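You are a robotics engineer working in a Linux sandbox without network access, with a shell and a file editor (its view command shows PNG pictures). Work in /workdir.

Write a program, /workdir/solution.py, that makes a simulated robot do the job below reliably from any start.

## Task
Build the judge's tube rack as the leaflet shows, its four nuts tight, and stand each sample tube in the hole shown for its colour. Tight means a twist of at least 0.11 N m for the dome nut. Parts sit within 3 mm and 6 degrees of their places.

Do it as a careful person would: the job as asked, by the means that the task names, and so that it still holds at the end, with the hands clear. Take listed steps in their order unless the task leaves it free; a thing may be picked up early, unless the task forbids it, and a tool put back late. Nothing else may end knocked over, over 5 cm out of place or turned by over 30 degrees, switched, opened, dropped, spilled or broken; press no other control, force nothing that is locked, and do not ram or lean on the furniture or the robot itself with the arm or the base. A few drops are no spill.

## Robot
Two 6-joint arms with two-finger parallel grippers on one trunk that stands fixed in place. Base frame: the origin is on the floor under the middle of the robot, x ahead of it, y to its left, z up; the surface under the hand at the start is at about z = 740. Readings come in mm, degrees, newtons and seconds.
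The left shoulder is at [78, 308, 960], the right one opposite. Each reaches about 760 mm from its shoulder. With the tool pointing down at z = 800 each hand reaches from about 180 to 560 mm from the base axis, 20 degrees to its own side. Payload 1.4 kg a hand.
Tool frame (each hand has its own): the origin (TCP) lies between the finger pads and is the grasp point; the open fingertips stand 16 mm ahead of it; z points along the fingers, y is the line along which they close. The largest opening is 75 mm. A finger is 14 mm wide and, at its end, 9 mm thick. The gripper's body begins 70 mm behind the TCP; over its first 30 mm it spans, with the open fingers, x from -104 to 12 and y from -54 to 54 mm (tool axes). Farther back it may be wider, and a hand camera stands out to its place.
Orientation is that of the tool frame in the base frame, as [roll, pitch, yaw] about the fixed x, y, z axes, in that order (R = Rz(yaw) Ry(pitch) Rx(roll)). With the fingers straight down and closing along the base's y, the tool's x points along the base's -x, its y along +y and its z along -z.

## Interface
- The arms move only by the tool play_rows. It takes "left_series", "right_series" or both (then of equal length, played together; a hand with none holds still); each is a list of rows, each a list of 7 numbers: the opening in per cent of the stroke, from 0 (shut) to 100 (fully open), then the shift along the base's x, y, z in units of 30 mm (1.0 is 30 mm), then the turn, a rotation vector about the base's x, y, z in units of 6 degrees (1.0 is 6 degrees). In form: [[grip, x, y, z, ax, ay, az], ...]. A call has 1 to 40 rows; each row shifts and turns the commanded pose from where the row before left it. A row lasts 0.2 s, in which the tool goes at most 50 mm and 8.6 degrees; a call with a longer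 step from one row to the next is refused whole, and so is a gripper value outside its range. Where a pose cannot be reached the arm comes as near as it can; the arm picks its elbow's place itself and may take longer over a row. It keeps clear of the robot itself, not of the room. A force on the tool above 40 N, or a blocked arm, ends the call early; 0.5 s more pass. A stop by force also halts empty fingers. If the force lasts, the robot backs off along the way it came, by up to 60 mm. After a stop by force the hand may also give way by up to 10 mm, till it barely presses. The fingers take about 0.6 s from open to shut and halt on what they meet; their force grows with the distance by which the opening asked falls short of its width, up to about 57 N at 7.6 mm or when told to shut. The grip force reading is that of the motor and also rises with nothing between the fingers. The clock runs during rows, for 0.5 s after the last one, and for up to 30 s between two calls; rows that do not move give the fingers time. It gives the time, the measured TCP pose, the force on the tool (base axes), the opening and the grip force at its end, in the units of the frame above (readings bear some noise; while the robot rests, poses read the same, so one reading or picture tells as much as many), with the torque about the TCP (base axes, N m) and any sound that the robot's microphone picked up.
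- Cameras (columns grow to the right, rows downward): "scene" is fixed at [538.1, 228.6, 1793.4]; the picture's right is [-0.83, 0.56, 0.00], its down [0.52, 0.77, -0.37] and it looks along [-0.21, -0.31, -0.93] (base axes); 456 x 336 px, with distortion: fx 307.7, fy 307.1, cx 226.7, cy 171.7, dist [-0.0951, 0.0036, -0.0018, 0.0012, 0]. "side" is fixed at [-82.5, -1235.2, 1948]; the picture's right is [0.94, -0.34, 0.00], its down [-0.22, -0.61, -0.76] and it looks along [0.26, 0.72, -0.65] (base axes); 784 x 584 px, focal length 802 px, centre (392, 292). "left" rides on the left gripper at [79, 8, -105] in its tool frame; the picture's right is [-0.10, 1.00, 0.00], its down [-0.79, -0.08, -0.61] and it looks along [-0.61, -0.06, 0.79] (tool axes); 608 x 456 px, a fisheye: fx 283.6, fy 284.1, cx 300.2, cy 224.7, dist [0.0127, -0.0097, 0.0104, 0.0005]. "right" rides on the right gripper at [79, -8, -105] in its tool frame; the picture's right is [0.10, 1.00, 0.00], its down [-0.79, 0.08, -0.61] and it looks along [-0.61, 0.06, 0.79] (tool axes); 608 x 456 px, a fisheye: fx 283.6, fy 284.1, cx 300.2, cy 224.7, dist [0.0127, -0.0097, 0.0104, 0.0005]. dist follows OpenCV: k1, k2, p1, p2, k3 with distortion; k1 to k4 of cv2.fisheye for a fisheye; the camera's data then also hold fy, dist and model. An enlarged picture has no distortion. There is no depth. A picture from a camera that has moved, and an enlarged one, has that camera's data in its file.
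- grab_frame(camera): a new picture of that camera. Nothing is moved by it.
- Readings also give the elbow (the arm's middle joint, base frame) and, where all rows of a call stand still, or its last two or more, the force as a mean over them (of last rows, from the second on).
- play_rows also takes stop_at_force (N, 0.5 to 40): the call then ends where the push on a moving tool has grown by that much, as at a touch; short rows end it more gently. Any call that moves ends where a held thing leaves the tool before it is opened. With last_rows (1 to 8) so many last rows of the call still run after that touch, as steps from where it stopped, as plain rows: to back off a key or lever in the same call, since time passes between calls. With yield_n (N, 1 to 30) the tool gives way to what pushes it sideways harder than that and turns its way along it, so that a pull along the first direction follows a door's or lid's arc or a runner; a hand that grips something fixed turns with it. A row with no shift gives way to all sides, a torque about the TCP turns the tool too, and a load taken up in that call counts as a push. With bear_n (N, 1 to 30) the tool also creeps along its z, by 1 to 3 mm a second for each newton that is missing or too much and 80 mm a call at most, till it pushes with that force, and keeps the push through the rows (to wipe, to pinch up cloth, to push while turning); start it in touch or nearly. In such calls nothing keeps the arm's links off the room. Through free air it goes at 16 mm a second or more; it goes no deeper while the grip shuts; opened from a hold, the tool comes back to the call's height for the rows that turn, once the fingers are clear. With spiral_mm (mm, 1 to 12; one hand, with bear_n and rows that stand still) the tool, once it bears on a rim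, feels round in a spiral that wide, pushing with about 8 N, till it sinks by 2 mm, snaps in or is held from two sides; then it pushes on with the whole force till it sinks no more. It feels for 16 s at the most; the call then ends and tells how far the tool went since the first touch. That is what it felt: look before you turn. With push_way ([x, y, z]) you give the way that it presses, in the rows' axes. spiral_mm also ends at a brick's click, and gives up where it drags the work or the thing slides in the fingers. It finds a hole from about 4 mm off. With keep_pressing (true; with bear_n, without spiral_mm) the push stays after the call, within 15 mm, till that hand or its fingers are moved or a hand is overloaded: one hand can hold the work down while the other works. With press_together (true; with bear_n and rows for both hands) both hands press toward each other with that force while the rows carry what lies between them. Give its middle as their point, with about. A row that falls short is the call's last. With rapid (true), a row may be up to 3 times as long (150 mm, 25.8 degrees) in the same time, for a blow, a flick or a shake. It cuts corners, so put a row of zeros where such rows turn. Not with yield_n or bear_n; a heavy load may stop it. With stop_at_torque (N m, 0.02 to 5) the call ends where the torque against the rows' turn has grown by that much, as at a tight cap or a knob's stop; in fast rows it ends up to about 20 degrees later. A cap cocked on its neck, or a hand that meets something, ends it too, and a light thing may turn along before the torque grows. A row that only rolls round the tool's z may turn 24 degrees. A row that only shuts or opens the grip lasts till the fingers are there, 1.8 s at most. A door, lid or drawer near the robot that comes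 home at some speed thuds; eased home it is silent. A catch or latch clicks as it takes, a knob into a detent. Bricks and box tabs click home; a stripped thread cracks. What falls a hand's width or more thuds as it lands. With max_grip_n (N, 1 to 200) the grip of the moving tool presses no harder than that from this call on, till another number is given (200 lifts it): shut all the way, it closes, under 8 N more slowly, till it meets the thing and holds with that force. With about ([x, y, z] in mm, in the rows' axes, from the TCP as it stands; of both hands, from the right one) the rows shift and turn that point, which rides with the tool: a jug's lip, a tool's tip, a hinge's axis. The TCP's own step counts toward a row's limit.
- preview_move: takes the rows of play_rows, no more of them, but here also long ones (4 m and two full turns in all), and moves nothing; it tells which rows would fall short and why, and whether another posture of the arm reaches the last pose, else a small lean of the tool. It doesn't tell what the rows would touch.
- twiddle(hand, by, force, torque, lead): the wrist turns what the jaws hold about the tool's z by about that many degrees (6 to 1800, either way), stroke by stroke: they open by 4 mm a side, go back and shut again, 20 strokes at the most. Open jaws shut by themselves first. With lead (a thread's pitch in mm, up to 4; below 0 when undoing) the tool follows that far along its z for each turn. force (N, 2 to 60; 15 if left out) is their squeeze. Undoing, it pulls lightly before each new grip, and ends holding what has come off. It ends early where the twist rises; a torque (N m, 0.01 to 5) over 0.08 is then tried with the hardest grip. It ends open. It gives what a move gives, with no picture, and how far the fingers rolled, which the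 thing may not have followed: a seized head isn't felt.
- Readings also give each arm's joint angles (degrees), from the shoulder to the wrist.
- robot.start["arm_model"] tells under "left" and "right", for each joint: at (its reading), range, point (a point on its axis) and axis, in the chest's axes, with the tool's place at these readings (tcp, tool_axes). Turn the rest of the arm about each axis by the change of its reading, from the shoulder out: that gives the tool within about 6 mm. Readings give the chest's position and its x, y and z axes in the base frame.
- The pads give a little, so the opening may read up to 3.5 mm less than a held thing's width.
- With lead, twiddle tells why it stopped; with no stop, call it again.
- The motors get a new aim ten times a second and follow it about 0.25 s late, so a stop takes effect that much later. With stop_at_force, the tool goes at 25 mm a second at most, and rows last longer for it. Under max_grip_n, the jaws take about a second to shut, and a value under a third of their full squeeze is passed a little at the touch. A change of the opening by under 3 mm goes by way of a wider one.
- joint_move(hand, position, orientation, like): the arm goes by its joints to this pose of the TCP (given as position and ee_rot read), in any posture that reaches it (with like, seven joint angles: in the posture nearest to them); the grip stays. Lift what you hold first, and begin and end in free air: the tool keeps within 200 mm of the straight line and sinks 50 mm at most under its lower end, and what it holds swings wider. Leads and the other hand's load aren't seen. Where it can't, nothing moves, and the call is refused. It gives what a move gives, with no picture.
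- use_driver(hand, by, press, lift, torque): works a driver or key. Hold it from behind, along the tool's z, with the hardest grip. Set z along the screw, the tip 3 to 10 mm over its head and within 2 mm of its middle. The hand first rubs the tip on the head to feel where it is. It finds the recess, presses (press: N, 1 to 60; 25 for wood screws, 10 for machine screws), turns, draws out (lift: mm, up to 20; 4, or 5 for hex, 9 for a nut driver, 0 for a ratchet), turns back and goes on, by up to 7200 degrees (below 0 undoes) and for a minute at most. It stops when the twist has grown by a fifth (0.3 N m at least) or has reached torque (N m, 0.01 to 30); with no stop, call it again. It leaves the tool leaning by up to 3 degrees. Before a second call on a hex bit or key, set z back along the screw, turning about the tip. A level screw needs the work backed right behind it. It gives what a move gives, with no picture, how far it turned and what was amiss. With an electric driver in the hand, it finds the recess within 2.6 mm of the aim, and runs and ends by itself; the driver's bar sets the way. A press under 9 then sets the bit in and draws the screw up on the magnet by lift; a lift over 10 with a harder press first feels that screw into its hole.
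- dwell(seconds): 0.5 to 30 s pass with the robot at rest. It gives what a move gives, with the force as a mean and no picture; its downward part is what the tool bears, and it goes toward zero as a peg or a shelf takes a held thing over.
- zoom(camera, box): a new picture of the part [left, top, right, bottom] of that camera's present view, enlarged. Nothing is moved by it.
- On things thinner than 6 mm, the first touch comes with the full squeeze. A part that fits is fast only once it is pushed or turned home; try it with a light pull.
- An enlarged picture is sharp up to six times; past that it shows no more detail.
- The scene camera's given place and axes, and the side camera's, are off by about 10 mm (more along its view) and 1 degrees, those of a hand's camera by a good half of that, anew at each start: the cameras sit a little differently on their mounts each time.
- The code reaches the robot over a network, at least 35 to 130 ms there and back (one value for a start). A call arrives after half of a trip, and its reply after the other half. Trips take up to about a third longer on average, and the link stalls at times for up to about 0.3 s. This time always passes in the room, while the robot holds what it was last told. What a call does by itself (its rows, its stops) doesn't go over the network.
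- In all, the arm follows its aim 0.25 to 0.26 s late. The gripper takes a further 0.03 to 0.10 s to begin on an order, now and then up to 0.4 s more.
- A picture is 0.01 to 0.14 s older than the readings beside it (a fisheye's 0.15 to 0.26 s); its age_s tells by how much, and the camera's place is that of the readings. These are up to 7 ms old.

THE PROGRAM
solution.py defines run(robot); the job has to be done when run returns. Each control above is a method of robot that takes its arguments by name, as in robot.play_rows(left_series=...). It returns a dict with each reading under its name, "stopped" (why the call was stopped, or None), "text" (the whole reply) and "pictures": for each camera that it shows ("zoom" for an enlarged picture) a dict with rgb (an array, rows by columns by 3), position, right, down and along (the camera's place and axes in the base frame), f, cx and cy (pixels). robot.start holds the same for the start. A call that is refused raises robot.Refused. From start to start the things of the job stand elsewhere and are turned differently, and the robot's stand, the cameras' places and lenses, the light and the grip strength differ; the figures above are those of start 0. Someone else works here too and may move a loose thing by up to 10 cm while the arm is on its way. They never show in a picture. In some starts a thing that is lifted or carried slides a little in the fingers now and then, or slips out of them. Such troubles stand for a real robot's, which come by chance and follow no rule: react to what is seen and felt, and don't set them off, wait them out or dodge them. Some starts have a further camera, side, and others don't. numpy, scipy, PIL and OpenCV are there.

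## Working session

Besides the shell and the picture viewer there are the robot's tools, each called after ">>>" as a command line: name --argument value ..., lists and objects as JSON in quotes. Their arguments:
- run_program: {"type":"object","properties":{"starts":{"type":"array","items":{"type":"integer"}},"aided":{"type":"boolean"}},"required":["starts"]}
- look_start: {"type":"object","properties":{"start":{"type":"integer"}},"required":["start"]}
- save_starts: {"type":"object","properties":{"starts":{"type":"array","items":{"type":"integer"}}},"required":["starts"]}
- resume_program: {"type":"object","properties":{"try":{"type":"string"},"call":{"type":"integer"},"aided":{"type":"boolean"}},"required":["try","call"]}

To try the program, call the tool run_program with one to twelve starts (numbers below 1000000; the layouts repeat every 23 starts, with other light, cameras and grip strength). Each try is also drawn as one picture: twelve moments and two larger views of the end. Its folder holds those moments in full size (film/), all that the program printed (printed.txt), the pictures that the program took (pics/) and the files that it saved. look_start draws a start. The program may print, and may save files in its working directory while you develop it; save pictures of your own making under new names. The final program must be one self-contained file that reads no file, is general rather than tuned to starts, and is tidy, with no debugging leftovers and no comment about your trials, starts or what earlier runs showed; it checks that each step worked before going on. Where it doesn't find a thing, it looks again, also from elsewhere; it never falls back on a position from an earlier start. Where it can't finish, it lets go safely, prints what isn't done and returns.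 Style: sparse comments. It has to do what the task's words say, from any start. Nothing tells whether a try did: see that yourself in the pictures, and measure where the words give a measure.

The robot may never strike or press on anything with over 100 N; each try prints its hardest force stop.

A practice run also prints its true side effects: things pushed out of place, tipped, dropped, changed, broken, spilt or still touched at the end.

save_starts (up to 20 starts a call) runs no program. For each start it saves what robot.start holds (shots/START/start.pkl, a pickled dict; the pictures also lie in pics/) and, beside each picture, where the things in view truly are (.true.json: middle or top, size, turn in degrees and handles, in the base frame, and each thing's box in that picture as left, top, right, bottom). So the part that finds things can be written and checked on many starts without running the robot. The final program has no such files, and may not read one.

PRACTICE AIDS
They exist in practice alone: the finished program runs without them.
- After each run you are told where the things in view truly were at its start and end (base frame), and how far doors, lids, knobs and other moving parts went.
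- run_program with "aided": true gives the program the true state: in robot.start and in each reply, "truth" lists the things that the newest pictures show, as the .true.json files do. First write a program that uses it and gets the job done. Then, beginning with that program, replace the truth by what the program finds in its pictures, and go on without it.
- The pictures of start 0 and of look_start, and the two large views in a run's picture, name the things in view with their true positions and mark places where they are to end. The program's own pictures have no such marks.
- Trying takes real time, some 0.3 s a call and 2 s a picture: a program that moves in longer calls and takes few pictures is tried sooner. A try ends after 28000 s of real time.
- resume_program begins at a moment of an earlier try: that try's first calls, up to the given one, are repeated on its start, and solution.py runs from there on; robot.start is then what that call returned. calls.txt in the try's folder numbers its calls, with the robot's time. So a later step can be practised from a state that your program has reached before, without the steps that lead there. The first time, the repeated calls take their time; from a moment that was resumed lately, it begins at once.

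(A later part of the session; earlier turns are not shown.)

View /workdir/dev/v.png

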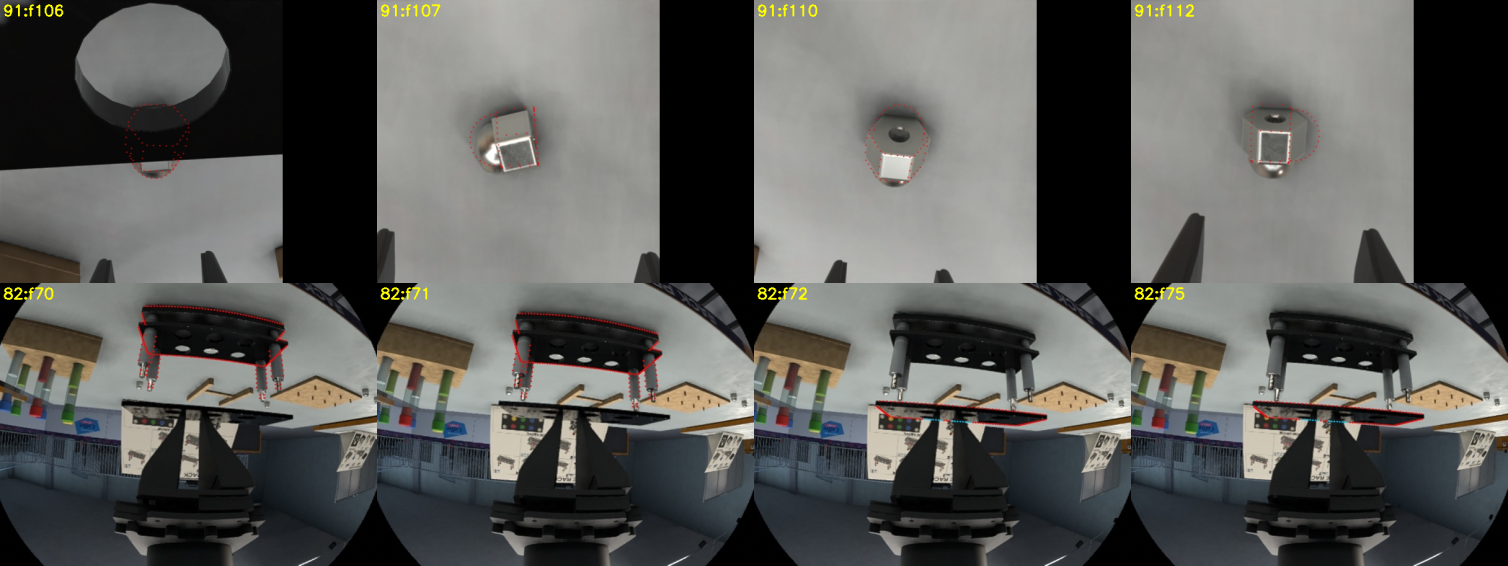

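```bash
cd /workdir; ls; wc -l src/*.py dev/x_run.py; ls runs | tail -30
```

```text
dev
pics
runs
shots
solution.py
src
start0
   213 src/a_geom.py
   346 src/b_vision.py
   158 src/c_hand.py
   139 src/d_room.py
   218 src/e_calib.py
   207 src/f_find.py
   229 src/g_scene.py
   376 src/h_plan.py
   559 src/i_work.py
   146 src/j_job.py
    62 dev/x_run.py
  2653 total
032_start63
032_start68
033_start23
033_start26
033_start27
033_start28
034_start72
034_start73
034_start74
034_start75
034_start77
034_start79
034_start80
034_start81
034_start82
034_start83
034_start86
034_start91
035_start72
035_start73
035_start74
035_start75
035_start77
035_start79
035_start80
035_start81
035_start82
035_start83
035_start86
035_start91
```

```bash
cd /workdir; cat src/i_work.py
```

```text
# ---------------------------------------------------------------- looking round

VIEWS = {  # x, y, z, heading, lean, roll
    "left": [(340, 140, 950, 50, -15, 20), (270, 160, 960, -15, 25, -20), (250, -50, 925, 0, 25, -5),
             (470, -90, 955, 0, 35, -30), (530, 50, 930, 10, 30, 15), (460, 80, 985, -60, 25, 0),
             (500, 180, 945, -35, 50, 30), (550, 70, 940, -60, 40, 35), (390, 320, 965, -90, -20, 25),
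             (530, 440, 955, -30, 20, 15), (490, 430, 925, -45, 40, 5), (330, 460, 965, -65, 5, 15),
             (320, 460, 960, -35, 25, 30), (230, 460, 945, -20, 40, -5)],
    "right": [(470, -330, 935, 65, 35, 25), (360, -470, 950, 30, 50, -15), (440, -470, 930, 65, 15, -5),
              (470, -310, 930, 85, -20, -30), (420, -190, 940, 90, 25, -20), (510, -260, 940, 75, 40, -5),
              (510, -320, 1000, 55, 35, -35), (560, -140, 940, 65, 45, -30), (490, 40, 950, 25, 30, 30),
              (420, 40, 955, -10, 30, -35), (380, 30, 1020, 30, 25, 10), (360, 10, 935, 55, 45, 15),
              (260, 30, 945, -5, 30, -25), (270, -110, 935, 0, 30, 15)]}


def parking(hand):
    return frame((270, 470 * hand.side, 990), facing(hand.side * 30 * DEG))


def look_round(hand, offset):
    pictures = []
    for view in VIEWS[hand.name]:
        with contextlib.suppress(Trouble):
            hand.swing([hand.joints(frame(view[:3] + offset, facing(*np.array(view[3:]) * DEG)))], still=3)
            pictures.append(hand.look())
    hand.swing([hand.joints(parking(hand))])
    return pictures


def locate_resting(picture, pose, outline, reach, play=1.0):
    """Fits the outline of a thing that rests on level ground, whose height is known within some play."""
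    ground = frame(pose[:3, 3])
    score, moved = locate(picture, [ground], moved_outline(outline, inv(ground) @ pose), reach, (4, 4, play, 0.1, 0.1, 15), ground)
    return score, moved @ inv(ground) @ pose


def examine_part(picture, part, scene):
    """Tells from a close look what a small part is and how it rests."""
    grounds = {scene.ground(point) for point in corners(frame(part.middle), 9, 9)}
    found = []
    for lying in (part.lying, not part.lying):
        for z in grounds:
            place = picture.at_height(picture.project(np.r_[part.middle[:2], scene.ground(part.middle)]), z)
            for kind, (_, pose) in guesses([picture], place, 8.75, lying).items():
                score, pose = locate_resting(picture, pose, OUTLINES[kind], 1)
                found.append((score + 0.06 * (kind != "short") - 0.05 * lying, kind, pose))
        score, kind, pose = best_of(found)
        if score > 0.72:
            break
    if score < 0.55:
        raise Lost("a small part is not where it was")
    part.kind, part.pose = kind, pose


def examine_tube(picture, tube):
    score, pose = locate_resting(tube.channel(picture), tube.pose, tube.outline, 8, 1.5)
    if score < 0.35:
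        raise Lost("a tube is not where it was")
    tube.pose = pose


def examine_slab(picture, slab):
    """Measures anew where the rack or a loose plate is. A faint match counts only close to where it was."""
    resting = flat((*slab.place[:2], BASE_TOP if slab.kind == "base" else slab.place[2]), yaw_of(slab.pose))
    deeper = unit(slab.place - picture.pose[:3, 3])

    def search(reach, poses):
        return locate(picture, poses, slab.outline, reach, (3 * reach, 3 * reach, 3, 0.7, 0.7, reach), resting)

    found = [search(4, [shifted(resting, deeper * depth)]) for depth in (0, -4, 4, -9, 9)]
    if best_of(found)[0] < 0.68:
        found += [search(20, [shifted(resting @ flat((0, 0, 0), (a + b) * DEG), deeper * depth) for b in (-4, 0, 4)])
                  for a in (0, -12, 12) for depth in (0, -12, 12)]
    found = [(score, pose) for score, pose in found
             if score > 0.55 or score > 0.35 and np.all(np.less(apart(pose, resting), (6, 2.5 * DEG)))]
    if not found:
        raise Lost(f"the {slab.kind} is not where it was")
    slab.pose = best_of(found)[1]


def examine_again(picture, thing, eye):
    """Settles the place of a thing that was just seen from elsewhere, which left its distance in doubt."""
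    axes = frame(thing.middle, Rotation.align_vectors([unit(thing.middle - eye)], [EZ])[0].as_matrix())
    outline = moved_outline(thing.outline, inv(axes) @ thing.pose)
    score, moved = locate(thing.channel(picture), [axes], outline, 3, (1.2, 1.2, 3, 0.3, 0.3, 0.3), axes)
    if score > 0.55 and apart(moved, axes)[0] < 6:
        thing.pose = moved @ inv(axes) @ thing.pose


def examine_held(picture, thing, held):
    """Measures how a thing sits in the fingers, where it may have slid. Returns its pose in the tool's axes, or None."""
    view, deeper = thing.channel(picture), unit(held[:3, 3] - picture.hand.model.mount[:3, 3])
    spread = (2, 2, 1.5, 2, 2, 1.5) if thing.kind == "plate" else (1.5, 1.5, 1.5, 1.2, 1.2, 8)
    score, pose = best_of(locate(view, [picture.tool @ shifted(held, deeper * depth)], thing.outline, 2, spread)
                          for depth in (0, -2, 2))
    if score < 0.65 and thing.kind != "tube":
        slid = [frame(EZ * 11, turn(EY * a * DEG)) @ frame(-EZ * 11) @ shifted(held, deeper * depth)
                for a in (0, -6, 6, -14, 14) for depth in (-5, 0, 5)]
        other, elsewhere = best_of(locate(view, [picture.tool @ trial], thing.outline, 8, spread) for trial in slid)
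        if other > max(score + 0.08, 0.58):
            score, pose = other, elsewhere
    return inv(picture.tool) @ pose if score > 0.5 else None


def examine_tip(picture, tip):
    """By how much a rod's tip is off from where the rack's outline puts it."""
    score, fitted = locate(picture, [frame(tip)], tip_outline, 2.5, (1.5, 1.5, 1.5, 0.1, 0.1, 0.1), frame(tip))
    return (fitted[:3, 3] - tip) * (score > 0.5)


def examine_seat(hand, rack, part):
    """Whether a part is seen in its place on the rack, and the pose in which it is seen."""
    pose = rack.pose @ part.pose
    if part.kind == "plate":
        score, fitted = locate(mask_hand(hand.look()), [pose], part.outline, 2, (2, 2, 4, 3, 3, 1), pose)
        return score > 0.48 and abs(apply(inv(pose) @ fitted, RODS)[:, 2]).max() < 8, fitted
    picture = mask_hand(hand.zoom(apply(pose, EZ * (105 if part.kind == "tube" else SIZES[part.kind][0] / 2)), 30))
    if part.kind == "nut":
        trials = [pose @ flat(EZ * z, a * DEG) for a in range(0, 60, 10) for z in (0.5, 2.5, 4.5)]
        score, fitted = locate(picture, trials, part.outline, 1.5, (1, 1, 1.5, 2, 2, 10))
        return score > 0.5, fitted
    score, fitted = locate(part.channel(picture), [pose], part.outline, 5 if part.kind == "tube" else 2, (2, 2, 1, 1, 1, 1), pose)
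    if part.kind != "tube":
        rival, beside = vote([picture], flat(pose[:3, 3]), part.outline, 15)
        if norm(beside[:3, 3] - pose[:3, 3]) > 6.5 and locate_resting(picture, beside, part.outline, 1)[0] > score + 0.08:
            return False, beside
    return score > 0.45, fitted


# ---------------------------------------------------------------- picking and placing

def clear_above(hand, M, relief, opening, load=None, least=0):
    """The lowest pose above a given one that has room all round, or else the highest in reach."""
    found = M
    for height in range(10, 260, 10):
        cost, q = posture_cost(hand, shifted(M, EZ * height))
        if cost == np.inf:
            break
        found = shifted(M, EZ * height)
        if height >= least and clearance(hand, q, relief, opening, load, found) == MARGINS[0]:
            break
    return found


def short_of(hand, M):
    return hand.tool[2, 3] - M[2, 3]


PECKS = [[(0, 0), (1.5, 0), (-1.5, 0), (0, 3)], [(0, 0), (0, 1.5), (0, -1.5), (3, 0), (-3, 0)], [(0, 0), (2, 2), (-2, -2), (0, 0)]]


class Spanner:
    """A hand that stands over a nut of the rack to turn it, between a first and a last heading."""
    SIXTH, HEIGHT = 60 * DEG, 4

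    def __init__(self, hand, rack, nut, first, last):
        self.hand, self.rack, self.nut, self.first, self.last = hand, rack, nut, first, last
        self.heading, self.lead, self.floor = first, np.zeros(3), None

    def pose(self, heading, height=HEIGHT):
        foot = apply(self.rack.pose, self.nut.place)
        return nut_grip(foot if self.floor is None else np.r_[foot[:2], self.floor], heading, height)

    def settle(self):
        """Lowers the open fingers round the nut, and feels for the plate with them. Returns how far off it is."""
        hand = self.hand
        hand.glide(self.pose(self.heading, 25))
        hand.trim(self.pose(self.heading, 25), 1.0, 2)
        off = hand.touch(self.pose(self.heading, 0))
        self.floor = apply(self.rack.pose, self.nut.place)[2] + np.clip(off, -3, 5)
        hand.glide(self.pose(self.heading), 10)
        return off

    def arc(self, opening, end, pace, push=0, **options):
        """Sets the fingers and swings to a heading, with the command pushed down beyond the nut."""
        hand = self.hand
        hand.grip = opening
        shares = eased(int(abs(end - self.heading) / (pace * DEG)) + 1)
        poses = [shifted(hand.as_read(hand.joints(self.pose(a))), self.lead - push * EZ)
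                 for a in self.heading + (end - self.heading) * shares]
        stopped = hand.play([hand.aim] + poses, 1, rapid=pace > 8, **options)
        self.heading = end + wrap(yaw_of(hand.tool) - np.pi - end - 1.5) + 1.5 if stopped else end
        self.lead *= not stopped
        return stopped

    def shift(self, heading):
        """Takes a new grip on the flats that are next to a heading, inside the swing."""
        sixths = (heading - self.heading) / self.SIXTH
        return self.arc(NUT_GAP, self.heading + self.SIXTH * np.trunc(sixths + 0.02 * np.sign(sixths)), 18)

    def stroke(self):
        """Turns the nut on with a light grip. Returns why the arm stopped, if it did."""
        start, miss = self.heading, self.hand.tool[:3, 3] - self.pose(self.heading)[:3, 3]
        push = 2 if 1.5 < self.nut.turns < 7.5 else 3.5
        stopped = self.arc(0, self.last, 8, push, max_grip_n=20, stop_at_torque=0.1)
        self.nut.turns += (start - self.heading) / (2 * np.pi)
        self.lead = np.clip(self.lead - miss / 2 * (not stopped), -6, 6)
        return stopped

    def twist(self, count):
        twists = [self.hand.twist]
        while len(twists) < count:
            self.hand.play([], 1)
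            twists.append(self.hand.twist)
        return np.mean(twists)

    def tighten(self, idle):
        """Turns the nut with the hardest grip, leaning on the rack so that it stays. Returns whether the nut got tight."""
        tight, first = False, self.heading
        self.hand.fingers(0, 200, 3)
        while not tight and self.heading - 4 * DEG > max(self.last, first - 45 * DEG):
            if self.arc(0, self.heading - 4 * DEG, 6, 7):
                raise Trouble("the arm was stopped")
            tight = self.twist(1) - idle > 0.17 and self.twist(4) - idle > 0.2
        self.arc(0, self.heading + 1.5 * DEG, 6)
        return tight


class Worker:
    def __init__(self, robot):
        self.hands = [Hand(robot, name) for name in ("left", "right")]
        self.scene, self.calibration = Scene(), Calibration(self.hands)
        self.surveys = 0
        self.hand = self.thing = self.held = self.gripped = self.taken = None

    @property
    def load(self):
        """Points on the held thing in the tool's axes. The heavy base is given room to sag."""
        if self.thing is None:
            return None
        return apply(self.held, box_points((-82, -50, -35), (82, 37, 0), 12) if self.thing.kind == "base" else self.thing.body)

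    def carry(self, stopped=None):
        """Checks that a move ran to its end, and that what the hand held is still in it."""
        if self.thing and stopped:
            self.hand.play([], 4)
        if self.thing and self.hand.opening < self.gripped / 3:
            kind, self.thing = self.thing.kind, None
            raise Lost(f"a {kind} slipped out of the fingers")
        if stopped:
            raise Trouble("the arm was stopped")

    def above(self, hand, M, least=0):
        return clear_above(hand, M, self.scene.relief(self.thing), max(hand.grip, hand.opening), self.load, least)

    def rise(self, hand, least=0):
        self.carry(hand.glide(self.above(hand, hand.tool, least)))

    def go(self, hand, M):
        stopped = travel(hand, M, self.scene.relief(self.thing), self.load)
        self.carry(stopped or apart(hand.tool, M)[0] > (40 if self.thing is self.scene.rack else 18))

    def park(self, hand):
        if not hand.parked:
            self.rise(hand)
            self.go(hand, parking(hand))
            hand.parked = True

    def use(self, hand):
        for other in self.hands:
            if other is not hand:
                self.park(other)
        self.hand, hand.parked = hand, False

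    def survey(self):
        """Looks over the table with both hands' cameras, from a little elsewhere each time."""
        for hand in self.hands:
            if self.scene.rack:
                self.park(hand)
            hand.grip, hand.parked = STROKE, True
            hand.swing([hand.joints(parking(hand))])
        offset = turn(EZ * 2.4 * self.surveys) @ np.array([22, 0, 12]) * (self.surveys > 0)
        pictures = [picture for hand in self.hands for picture in look_round(hand, offset)]
        self.surveys += 1
        self.take_in(pictures)

    def take_in(self, pictures):
        if self.scene.rack:
            self.scene.take_in_slabs([mask_hand(picture) for picture in pictures])
        else:
            self.calibration.begin(pictures)
            self.calibration.refine(pictures, self.scene.take_in_slabs(pictures), 10)
        if self.scene.rack:
            self.scene.take_in_rest(pictures)

    def feel_table(self, hand):
        """Touches the table with the fingertips, which tells the hand's height better than pictures do."""
        hand.grounded, M = True, plan_touch(self.scene, hand)
        if M is not None:
            self.use(hand)
            hand.grip = 20
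            self.go(hand, self.above(hand, M, 30))
            self.carry(hand.glide(shifted(M, EZ * 12)))
            hand.trim(shifted(M, EZ * 12), 1.0, 2)
            off = hand.touch(M)
            self.rise(hand, 30)
            hand.model.lower(off * (-4.5 < off < 7))

    def view(self, point):
        hand, M = plan_view(self.scene, self.hands, point)
        self.use(hand)
        hand.grip = 50
        self.go(hand, M)
        hand.play([], 1)
        return hand

    def look_out(self, hand, slab, M):
        """Takes the hand to where it has a good view of a slab, near a given pose."""
        relief, opening = self.scene.relief(self.thing), max(hand.grip, hand.opening)
        self.go(hand, plan_lookout(hand, M, slab, relief, opening, self.load))
        self.carry(hand.play([], 1))

    def picture_of(self, hand, thing):
        if thing.kind not in SIZES:
            return mask_hand(hand.look(), self.load)
        return mask_hand(hand.zoom(apply(thing.pose, EZ * 105), 30) if thing.kind == "tube" else hand.zoom(thing.middle, 38))

    def examine(self, hand, thing):
        """Measures where a thing is. Returns the place from which it was seen."""
        picture = self.picture_of(hand, thing)
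        try:
            if thing.kind in SMALL:
                examine_part(picture, thing, self.scene)
            else:
                (examine_tube if thing.kind == "tube" else examine_slab)(picture, thing)
        except Lost:
            self.scene.dismiss(thing)
            raise
        thing.examined = True
        return picture.pose[:3, 3]

    def reach_for(self, plan):
        """Brings the open fingers round a thing. Returns its pose, or None if a closer look calls for another plan."""
        thing, hand, hold = plan.thing, plan.hand, plan.hold
        self.use(hand)
        hand.grip, before = plan.pick.opening, copy.copy(thing)
        over = self.above(hand, plan.pick.pose @ hold.tool, 60)
        if thing.kind == "plate":
            self.look_out(hand, thing, over)
        else:
            self.go(hand, over)
            hand.play([], 1)
        eye = self.examine(hand, thing)
        if (thing.kind, thing.lying) != (before.kind, before.lying) or norm(thing.middle - before.middle) > 12:
            return None
        near = [pose for pose in hold.poses(thing) if apart(pose, plan.pick.pose)[1] < 32 * DEG]
        pose = best_stance(hand, hold.tool, near, self.scene.relief(thing), [hand.grip]).pose
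        if pose is None:
            return None
        spin, over = inv(thing.pose) @ pose, shifted(pose @ hold.tool, over[:3, 3] - (plan.pick.pose @ hold.tool)[:3, 3])
        if apart(hand.tool, over)[0] > 20:
            self.go(hand, over)
        self.carry(hand.glide(over, still=0))
        self.carry(hand.glide(shifted(pose @ hold.tool, EZ * 22), still=3))
        examine_again(self.picture_of(hand, thing), thing, eye)
        grasp = thing.pose @ spin @ hold.tool
        hand.trim(shifted(grasp, EZ * 22), 1.0)
        self.carry(hand.onward(grasp, still=2))
        hand.trim(grasp, 1.0, 1)
        if short_of(hand, grasp) > 3.8:
            thing.mishaps += 1
            raise Trouble("the fingers met something on their way down")
        if abs(grasp[2, 1]) > 0.1:
            hand.onward(shifted(grasp, -2 * EZ))
        return thing.pose @ spin

    def pick(self, plan):
        """Picks a thing up. Returns False if a closer look calls for another plan."""
        thing, hand, hold = plan.thing, plan.hand, plan.hold
        pose = self.reach_for(plan)
        if pose is None:
            thing.mishaps += 1
            return False
        for _ in range(3):
            self.held = inv(hand.tool) @ pose
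            if not hand.fingers(0, hold.force):
                break
            hand.glide(shifted(hand.tool, EZ))
        if not max(-3.8, -hold.width / 2) < hand.opening - hold.width < 3 + 2 * hold.rough:
            hand.fingers(plan.pick.opening)
            thing.mishaps += 1
            raise Trouble(f"the fingers missed the {thing.kind}")
        if thing.kind in SIZES:
            self.held[1, 3] = inv(hold.tool)[1, 3]
        self.thing, self.gripped, self.taken = thing, hand.opening, plan
        plan.pick.pose = pose
        self.scene.loose = [other for other in self.scene.loose if other is not thing]
        self.rise(hand, 20)
        return True

    def let_go(self, opening):
        self.hand.fingers(opening)
        thing, self.thing = self.thing, None
        return thing

    def measure_held(self, picture):
        held = examine_held(picture, self.thing, self.held)
        if held is not None:
            self.held = held
        elif self.thing.kind != "tube" and self.thing.mishaps == 0:
            self.thing.mishaps += 1
            raise Trouble(f"the {self.thing.kind} does not sit well in the fingers")

    def hover(self, goal, spin, height):
        """Brings the held thing over the rack, measuring both. Returns the pose that it is to have on its seat."""
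        hand, rack, kind = self.hand, self.scene.rack, goal.kind

        def aim():
            return shifted(goal.pose @ spin @ inv(self.held), EZ * height)

        if kind == "plate":
            self.rise(hand)
            self.look_out(hand, rack, self.above(hand, aim()))
            eye = self.examine(hand, rack)
        if apart(hand.tool, aim())[0] > 25:
            self.go(hand, self.above(hand, aim()))
        for _ in range(3):
            self.carry(hand.glide(aim(), still=2))
            hand.trim(aim(), 1.5, 1)
            self.carry(hand.play([], 1))
            picture, off = mask_hand(hand.look()), np.zeros(3)
            if kind == "plate":
                examine_again(mask_hand(copy.copy(picture), self.load), rack, eye)
            else:
                examine_slab(mask_hand(picture, self.load), rack)
                along, radius = (105, 25) if kind == "tube" else (SIZES[kind][0] / 2 - 8, SIZES[kind][0] / 2 + 18)
                picture = mask_hand(hand.zoom(apply(hand.tool @ self.held, EZ * along), radius))
            self.measure_held(picture)
            if kind in SMALL:
                off = examine_tip(mask_hand(picture, self.load), apply(rack.pose, np.r_[goal.local[:2, 3], ROD_TIP]))
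            if np.all(np.less(apart(hand.tool, shifted(aim(), off)), (6, 4 * DEG))):
                break
        return shifted(goal.pose @ spin, off)

    def seek(self, goal, spin):
        """Pecks about the held thing's way in till it enters. Returns the pose that it is to have on its seat."""
        hand, kind = self.hand, goal.kind
        depth, entered, blocked = (6, -2.5, -np.inf) if kind == "nut" else (9, -5.5, -np.inf)
        for offsets in PECKS:
            centre = self.hover(goal, spin, goal.entry + 14)
            for offset in offsets:
                pose = centre @ frame(np.r_[offset, 0] * (3 if kind == "tube" else 1))
                mouth = shifted(pose @ inv(self.held), EZ * goal.entry)
                hand.trim(shifted(mouth, EZ * 3.5), 0.7)
                self.carry(hand.onward(shifted(mouth, -EZ * depth), 5, 3))
                height, aside = short_of(hand, mouth), norm((hand.tool - mouth)[:2, 3])
                blocked = max(blocked, height)
                if kind == "tube" and height < entered:
                    return centre
                if aside < 4.5 and (height < entered or kind == "nut" and height < blocked - 2):
                    return pose
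                self.carry(hand.glide(shifted(mouth, EZ * 4), 10))
        raise Trouble(f"the {kind} does not go in")

    def lower(self, seated):
        """Lowers the held thing till the tool has a pose, and shifts it a little where it sticks."""
        hand = self.hand
        for aside in (0, 1.5, -1.5):
            stopped = hand.onward(shifted(seated, (aside, aside, 0)), 10, 2)
            self.carry()
            if not stopped and short_of(hand, seated) < 6:
                return
            hand.glide(shifted(seated, EZ * (short_of(hand, seated) + 4)), 10)

    def thread_on(self, goal, end):
        """Takes the held thing over a rod or into a hole of the rack, and lets go. If it slips, it may be there all the same."""
        hand, rack = self.hand, self.scene.rack
        part = Thing(goal.kind, goal.local)
        try:
            pose = self.seek(goal, inv(goal.pose) @ end.pose)
            if goal.kind != "nut":
                self.lower(shifted(pose @ inv(self.held), EZ * (end.drop + 1)))
            self.let_go(end.opening)
        finally:
            if self.thing is None:
                rack.parts.append(part)
        self.rise(hand, 30)
        if part.kind == "plate":
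            self.look_out(hand, rack, hand.tool)
        hand.play([], 1)
        part.examined = examine_seat(hand, rack, part)[0]

    def set_down(self, pose, drop, opening):
        """Sets the held thing down in a pose."""
        hand = self.hand
        end = shifted(pose @ inv(self.held), EZ * (drop - 0.5))
        self.go(hand, self.above(hand, end, 15))
        self.carry(hand.glide(shifted(end, EZ * 12), 15, 2))
        if self.thing.kind == "base":
            self.carry(hand.glide(end, 10, 2))
        else:
            hand.trim(shifted(end, EZ * 12), 1.5, 1)
            hand.onward(end, 6, 2)
        thing = self.let_go(opening)
        thing.pose = pose
        if thing.kind != "base":
            self.scene.loose.append(thing)
        self.rise(hand, 50)
        if thing.kind == "plate":
            self.look_out(hand, thing, hand.tool)
        hand.play([], 1)
        self.examine(hand, thing)

    def confirm(self, part):
        """Looks at a part of the rack from elsewhere, and strikes it off if it is not there."""
        rack = self.scene.rack
        hand = self.view(apply(rack.pose, part.place + EZ * (SIZES[part.kind][0] if part.kind in SIZES else 0)))
        picture, bare = mask_hand(hand.look()), copy.copy(rack)
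        bare.parts = [other for other in rack.parts if other is not part]
        try:
            examine_slab(picture, rack)
        except Lost:
            rack.examined = False
            examine_slab(picture, bare)
            rack.pose, rack.examined = bare.pose, True
        part.examined = examine_seat(hand, rack, part)[0]
        if not part.examined:
            rack.parts = bare.parts
            raise Lost(f"a {part.kind} is not in its place")

    def screw_down(self, nut):
        """Turns a nut stroke by stroke till it seats, and tightens it."""
        rack = self.scene.rack
        hand, first, last = plan_strokes(self.scene, self.hands, nut)
        if hand is None:
            raise Trouble("no hand can turn a nut")
        spanner = Spanner(hand, rack, nut, first, last)
        self.use(hand)
        hand.grip = NUT_GAP
        self.go(hand, self.above(hand, spanner.pose(first), 30))
        hand.play([], 1)
        self.examine(hand, rack)
        nut.examined, pose = examine_seat(hand, rack, nut)
        spanner.heading = first - (first - yaw_of(pose)) % spanner.SIXTH
        if spanner.settle() > 7.5:
            raise Trouble("the fingers met a nut on their way down")
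        idle, stops, most = [0.03], 0, nut.turns + 9
        for count in range(1, 61):
            stops = stops + 1 if spanner.stroke() else 0
            if not 12 < hand.opening < 18:
                nut.examined = False
                raise Trouble("the fingers missed the nut")
            idle += [hand.twist] * (not stops)
            self.carry(spanner.shift(first))
            if stops or count % 5 == 0:
                self.examine(hand, rack)
            if stops and (nut.turns > 4.5 or stops > 2):
                nut.tight = spanner.tighten(np.median(idle))
                self.carry(spanner.shift(spanner.heading if nut.tight else first))
            if nut.tight or nut.turns > most:
                break
        if not nut.tight:
            raise Trouble("a nut does not seat")
        nut.examined = True
        self.rise(hand, 30)
        hand.play([], 1)
        self.examine(hand, rack)
```

```bash
cd /workdir; cat src/j_job.py; cat dev/x_run.py
```

```text
# ---------------------------------------------------------------- the job

NAMES = {"short": "short spacers", "long": "long spacers", "plate": "plates", "nut": "tight nuts", "tube": "tubes"}


class Job(Worker):
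    def __init__(self, robot):
        super().__init__(robot)
        self.robot = robot
        self.stale, self.sited, self.troubled = True, False, False

    def wanted_pairs(self):
        """The loose things that could go onto the rack next, each with its seat."""
        kind, seats = self.scene.rack.open_seats()
        things = sorted((thing for thing in self.scene.loose if thing.kind == kind), key=lambda thing: thing.place[0])
        return [(thing, seat) for seat in seats for thing in things if kind != "tube" or thing.colour == self.scene.colour_for(seat)]

    def inspect(self, part):
        """Looks closely at a small part of doubtful kind, or at something that may be one."""
        scene = self.scene
        scene.leads = [lead for lead in scene.leads if lead is not part]
        try:
            self.examine(self.view(part.middle), part)
        except Lost:
            return scene.dismiss(part)
        taken = [other.middle for other in scene.loose] + list(apply(scene.rack.pose, RODS))
        if norm((taken - part.middle)[:, :2], axis=1).min() > 7:
            scene.loose.append(part)

    def search_for(self, kind):
        """Looks for a part that is needed among those that were taken for another kind."""
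        scene = self.scene
        doubtful = [thing for thing in scene.loose if thing.kind in SMALL and not thing.examined]
        doubtful.sort(key=lambda thing: (scene.lacking(thing.kind) >= 0, thing.score))
        if kind not in SMALL or not doubtful + scene.leads:
            raise Lost(f"no {kind} is to be had")
        self.inspect((doubtful + scene.leads)[0])

    def move(self, plan):
        if plan.thing.mishaps > 3 and plan.thing is not self.scene.rack:
            self.scene.dismiss(plan.thing)
            raise Lost(f"a {plan.thing.kind} cannot be picked up")
        picked = self.pick(plan)
        if picked and plan.goal.on_rack:
            self.thread_on(plan.goal, plan.end)
        elif picked:
            self.set_down(plan.end.pose, plan.end.drop, plan.end.opening)
        return picked

    def look_over(self):
        self.survey()
        scene = self.scene
        if not (scene.rack and scene.rack.examined and scene.colours):
            raise Lost("the base or the leaflet is not to be seen")
        self.stale = False

    def advance(self):
        """Does the next thing that is to be done. Returns False if nothing is left."""
        scene, rack = self.scene, self.scene.rack
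        unsure = [part for part in rack.parts if not part.examined] if rack and rack.examined else []
        if unsure:
            self.confirm(unsure[0])
        elif self.stale:
            self.look_over()
        elif not all(hand.grounded for hand in self.hands):
            self.feel_table(next(hand for hand in self.hands if not hand.grounded))
        elif scene.lacking(*SMALL) > 0 and scene.leads:
            self.inspect(scene.leads[0])
        elif not self.sited:
            plan = plan_site(scene, self.hands)
            self.sited = not plan.hand or rack.mishaps > 3 or self.move(plan)
        elif any(part.kind == "nut" and not part.tight for part in rack.parts):
            self.screw_down(next(part for part in rack.parts if part.kind == "nut" and not part.tight))
        elif not rack.open_seats()[1]:
            return False
        else:
            kind = rack.open_seats()[0]
            plan = plan_part(scene, self.hands, self.wanted_pairs()) if kind != "tube" or scene.colours_agree() else Plan()
            self.move(plan) if plan.hand else self.search_for(kind)
        return True

    def put_aside(self):
        """Sets the held thing down: a small part on a free spot if one can be reached, all else where it came from."""
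        thing, taken = self.thing, self.taken
        for spot in free_spots(self.scene, self.hands, thing) if thing.kind in SMALL else ():
            end = Goal(self.scene, thing, spot).stance(self.hand, inv(self.held), self.gripped + 1, taken.hold.rough and thing.lying)
            if end.pose is not None:
                return self.set_down(end.pose, end.drop, end.opening)
        self.set_down(taken.pick.pose, 1.5, taken.pick.opening)

    def recover(self):
        """Frees the hand after a step that went wrong, and makes it prefer other postures."""
        hand = self.hand
        if hand and not hand.parked:
            hand.shunned.append((hand.q, 1.0))
            if not self.thing and hand.grip == 0:
                hand.fingers(hand.opening + 9)
            self.rise(hand, 20)
        if self.thing:
            self.put_aside()
        self.troubled = False

    def progress(self):
        return sum(part.examined + part.tight for part in self.scene.rack.parts) if self.scene.rack else 0

    def work(self):
        """Goes on till all is done, or till setbacks pile up without progress."""
        setbacks, most = [], 0
        while setbacks.count(most) < 10 and len(setbacks) < 40:
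            try:
                if self.troubled:
                    self.recover()
                elif not self.advance():
                    break
            except (Trouble, self.robot.Refused) as trouble:
                print("Setback:", trouble)
                self.troubled, self.stale = True, self.stale or isinstance(trouble, Lost)
                setbacks.append(most)
            most = max(most, self.progress())

    def finish(self):
        """Leaves both hands empty and clear, and tells what is not done."""
        if self.troubled:
            with contextlib.suppress(Trouble):
                self.recover()
        if self.thing:
            height = apply(self.hand.tool, self.load)[:, 2].min() - TABLE
            with contextlib.suppress(Trouble):
                self.hand.glide(shifted(self.hand.tool, -EZ * height), stop_at_force=12)
            self.let_go(self.taken.pick.opening)
        for hand in self.hands:
            with contextlib.suppress(Trouble):
                self.park(hand)
        parts = self.scene.rack.parts if self.scene.rack else []
        for kind, name in NAMES.items():
            done = sum(part.kind == kind and part.examined and (part.tight or kind != "nut") for part in parts)
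            if done < COUNTS[kind]:
                print(f"Not done: {COUNTS[kind] - done} of the {name}")


def run(robot):
    job = Job(robot)
    job.work()
    job.finish()
LIMIT, TROUBLES, SURVEYS, SHORT = 88, 12, 5, False
class _Robot:
    def __init__(s, r): s._r, s.start, s.Refused, s.n = r, r.start, r.Refused, 0; s.seen = {}
    def __getattr__(s, k):
        f = getattr(s._r, k)
        def call(**a):
            s.n += 1; r = f(**a)
            if 'time' in r: _now[0] = r['time']
            if k == 'play_rows':
                for l in r['text'].split('\n'):
                    if 'sound' in l or 'heard' in l or 'out of reach' in l: log('TEXT', l[:200])
            if r.get('truth') and 'pictures' in r and k != 'play_rows':
                pickle.dump((_now[0], r['truth']), open('truth.pkl', 'ab'))
            return r
        return call
def _lean(M): return np.degrees(np.arccos(-M[2, 2]))
_move, _advance, _recover, _take_in = Job.move, Job.advance, Job.recover, Job.take_in
def _mv(self, p):
    log('PLAN', p.thing.kind, p.thing.colour or '', 'lying' * bool(p.thing.lying), p.thing.place.round(), p.hand.name, 'lean %.0f' % _lean(p.hold.tool), 'rough' * p.hold.rough, 'cost %.1f' % p.cost, '->', 'rack' * p.goal.on_rack, p.goal.local[:3, 3].round(), 'drop', p.end.drop)
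    return _move(self, p)
_k = [0]
_t0 = time.time(); _troubles = [0]
class _Quit(BaseException): pass
def _limit(self):
    if time.time() - _t0 > LIMIT * 60 or _troubles[0] > TROUBLES or self.surveys > SURVEYS: raise _Quit()
def _adv(self):
    _k[0] += 1; checkpoint(self, 'c%d' % _k[0]); log('STEP', _k[0], 'calls', _robot[0].n, 'parts', len(self.scene.rack.parts) if self.scene.rack else None, 'wall %.0f' % (time.time() - _t0))
    _limit(self)
    try: return _advance(self)
    except (Trouble, self.robot.Refused): raise
    except Exception:
        log('CRASH', traceback.format_exc()); raise Trouble('crash')
def _rec(self):
    _limit(self); return _recover(self)
_print = print
def print(*a, **k):
    if a and a[0] == 'Setback:':
        t = a[1]; _troubles[0] += 1
        log('TROUBLE', type(t).__name__, t, '@', '>'.join(f.name for f in traceback.extract_tb(t.__traceback__) if f.name[0] != '_'))
    _print(*a, **k)
_lower = ArmModel.lower
def _lw(self, by): log('LOWER %.1f' % by); _lower(self, by)
ArmModel.lower = _lw
def _ti(self, pics):
    _take_in(self, pics); sc = self.scene
    log('SURVEY', [p.number for p in pics[:1] if hasattr(p, 'number')], sc.rack and (sc.rack.examined, sc.rack.place.round(), round(yaw_of(sc.rack.pose) / DEG)), sc.colours, ' '.join('%s%.0f(%.0f,%.0f)' % (t.kind[0], 100 * t.score, *t.place[:2]) for t in sc.loose), '|', ' '.join('%s%.0f(%.0f,%.0f)' % (t.kind[0], 100 * t.score, *t.place[:2]) for t in sc.leads))
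Job.move, Job.advance, Job.recover, Job.take_in = _mv, _adv, _rec, _ti
def run(robot):
    robot = _robot[0] = _Robot(robot)
    if RESUME == 'survey': job = from_survey(robot, Job, START); job.stale = False
    elif RESUME: job = restore(robot, RESUME); upgrade(job, robot)
    else: job = Job(robot)
    if SHORT and START % 2: STEPS[4] = ('nut', RODS[1:3] + EZ * 60)
    try: job.work(); job.finish()
    except _Quit: log('QUIT'); print('quit')
    except Exception: log('CRASH', traceback.format_exc()); print('crash')
    log('END calls', robot.n, 'cpu %.0f' % time.process_time(), 'wall %.0f' % (time.time() - _t0))
def upgrade(job, robot):
    job.__class__ = Job; fresh = Job(robot); fresh.stale = False; fresh.sited = True
    for o, f in [(job, fresh), (job.scene, fresh.scene)] + list(zip(job.hands, fresh.hands)) + [(t, Thing('short', np.eye(4))) for t in job.scene.loose + job.scene.leads + ([job.scene.rack] + job.scene.rack.parts if job.scene.rack else [])]:
        for k, v in f.__dict__.items(): o.__dict__.setdefault(k, v)
    if job.scene.table is None: job.scene.table = getattr(job.scene, 'area', None)
```

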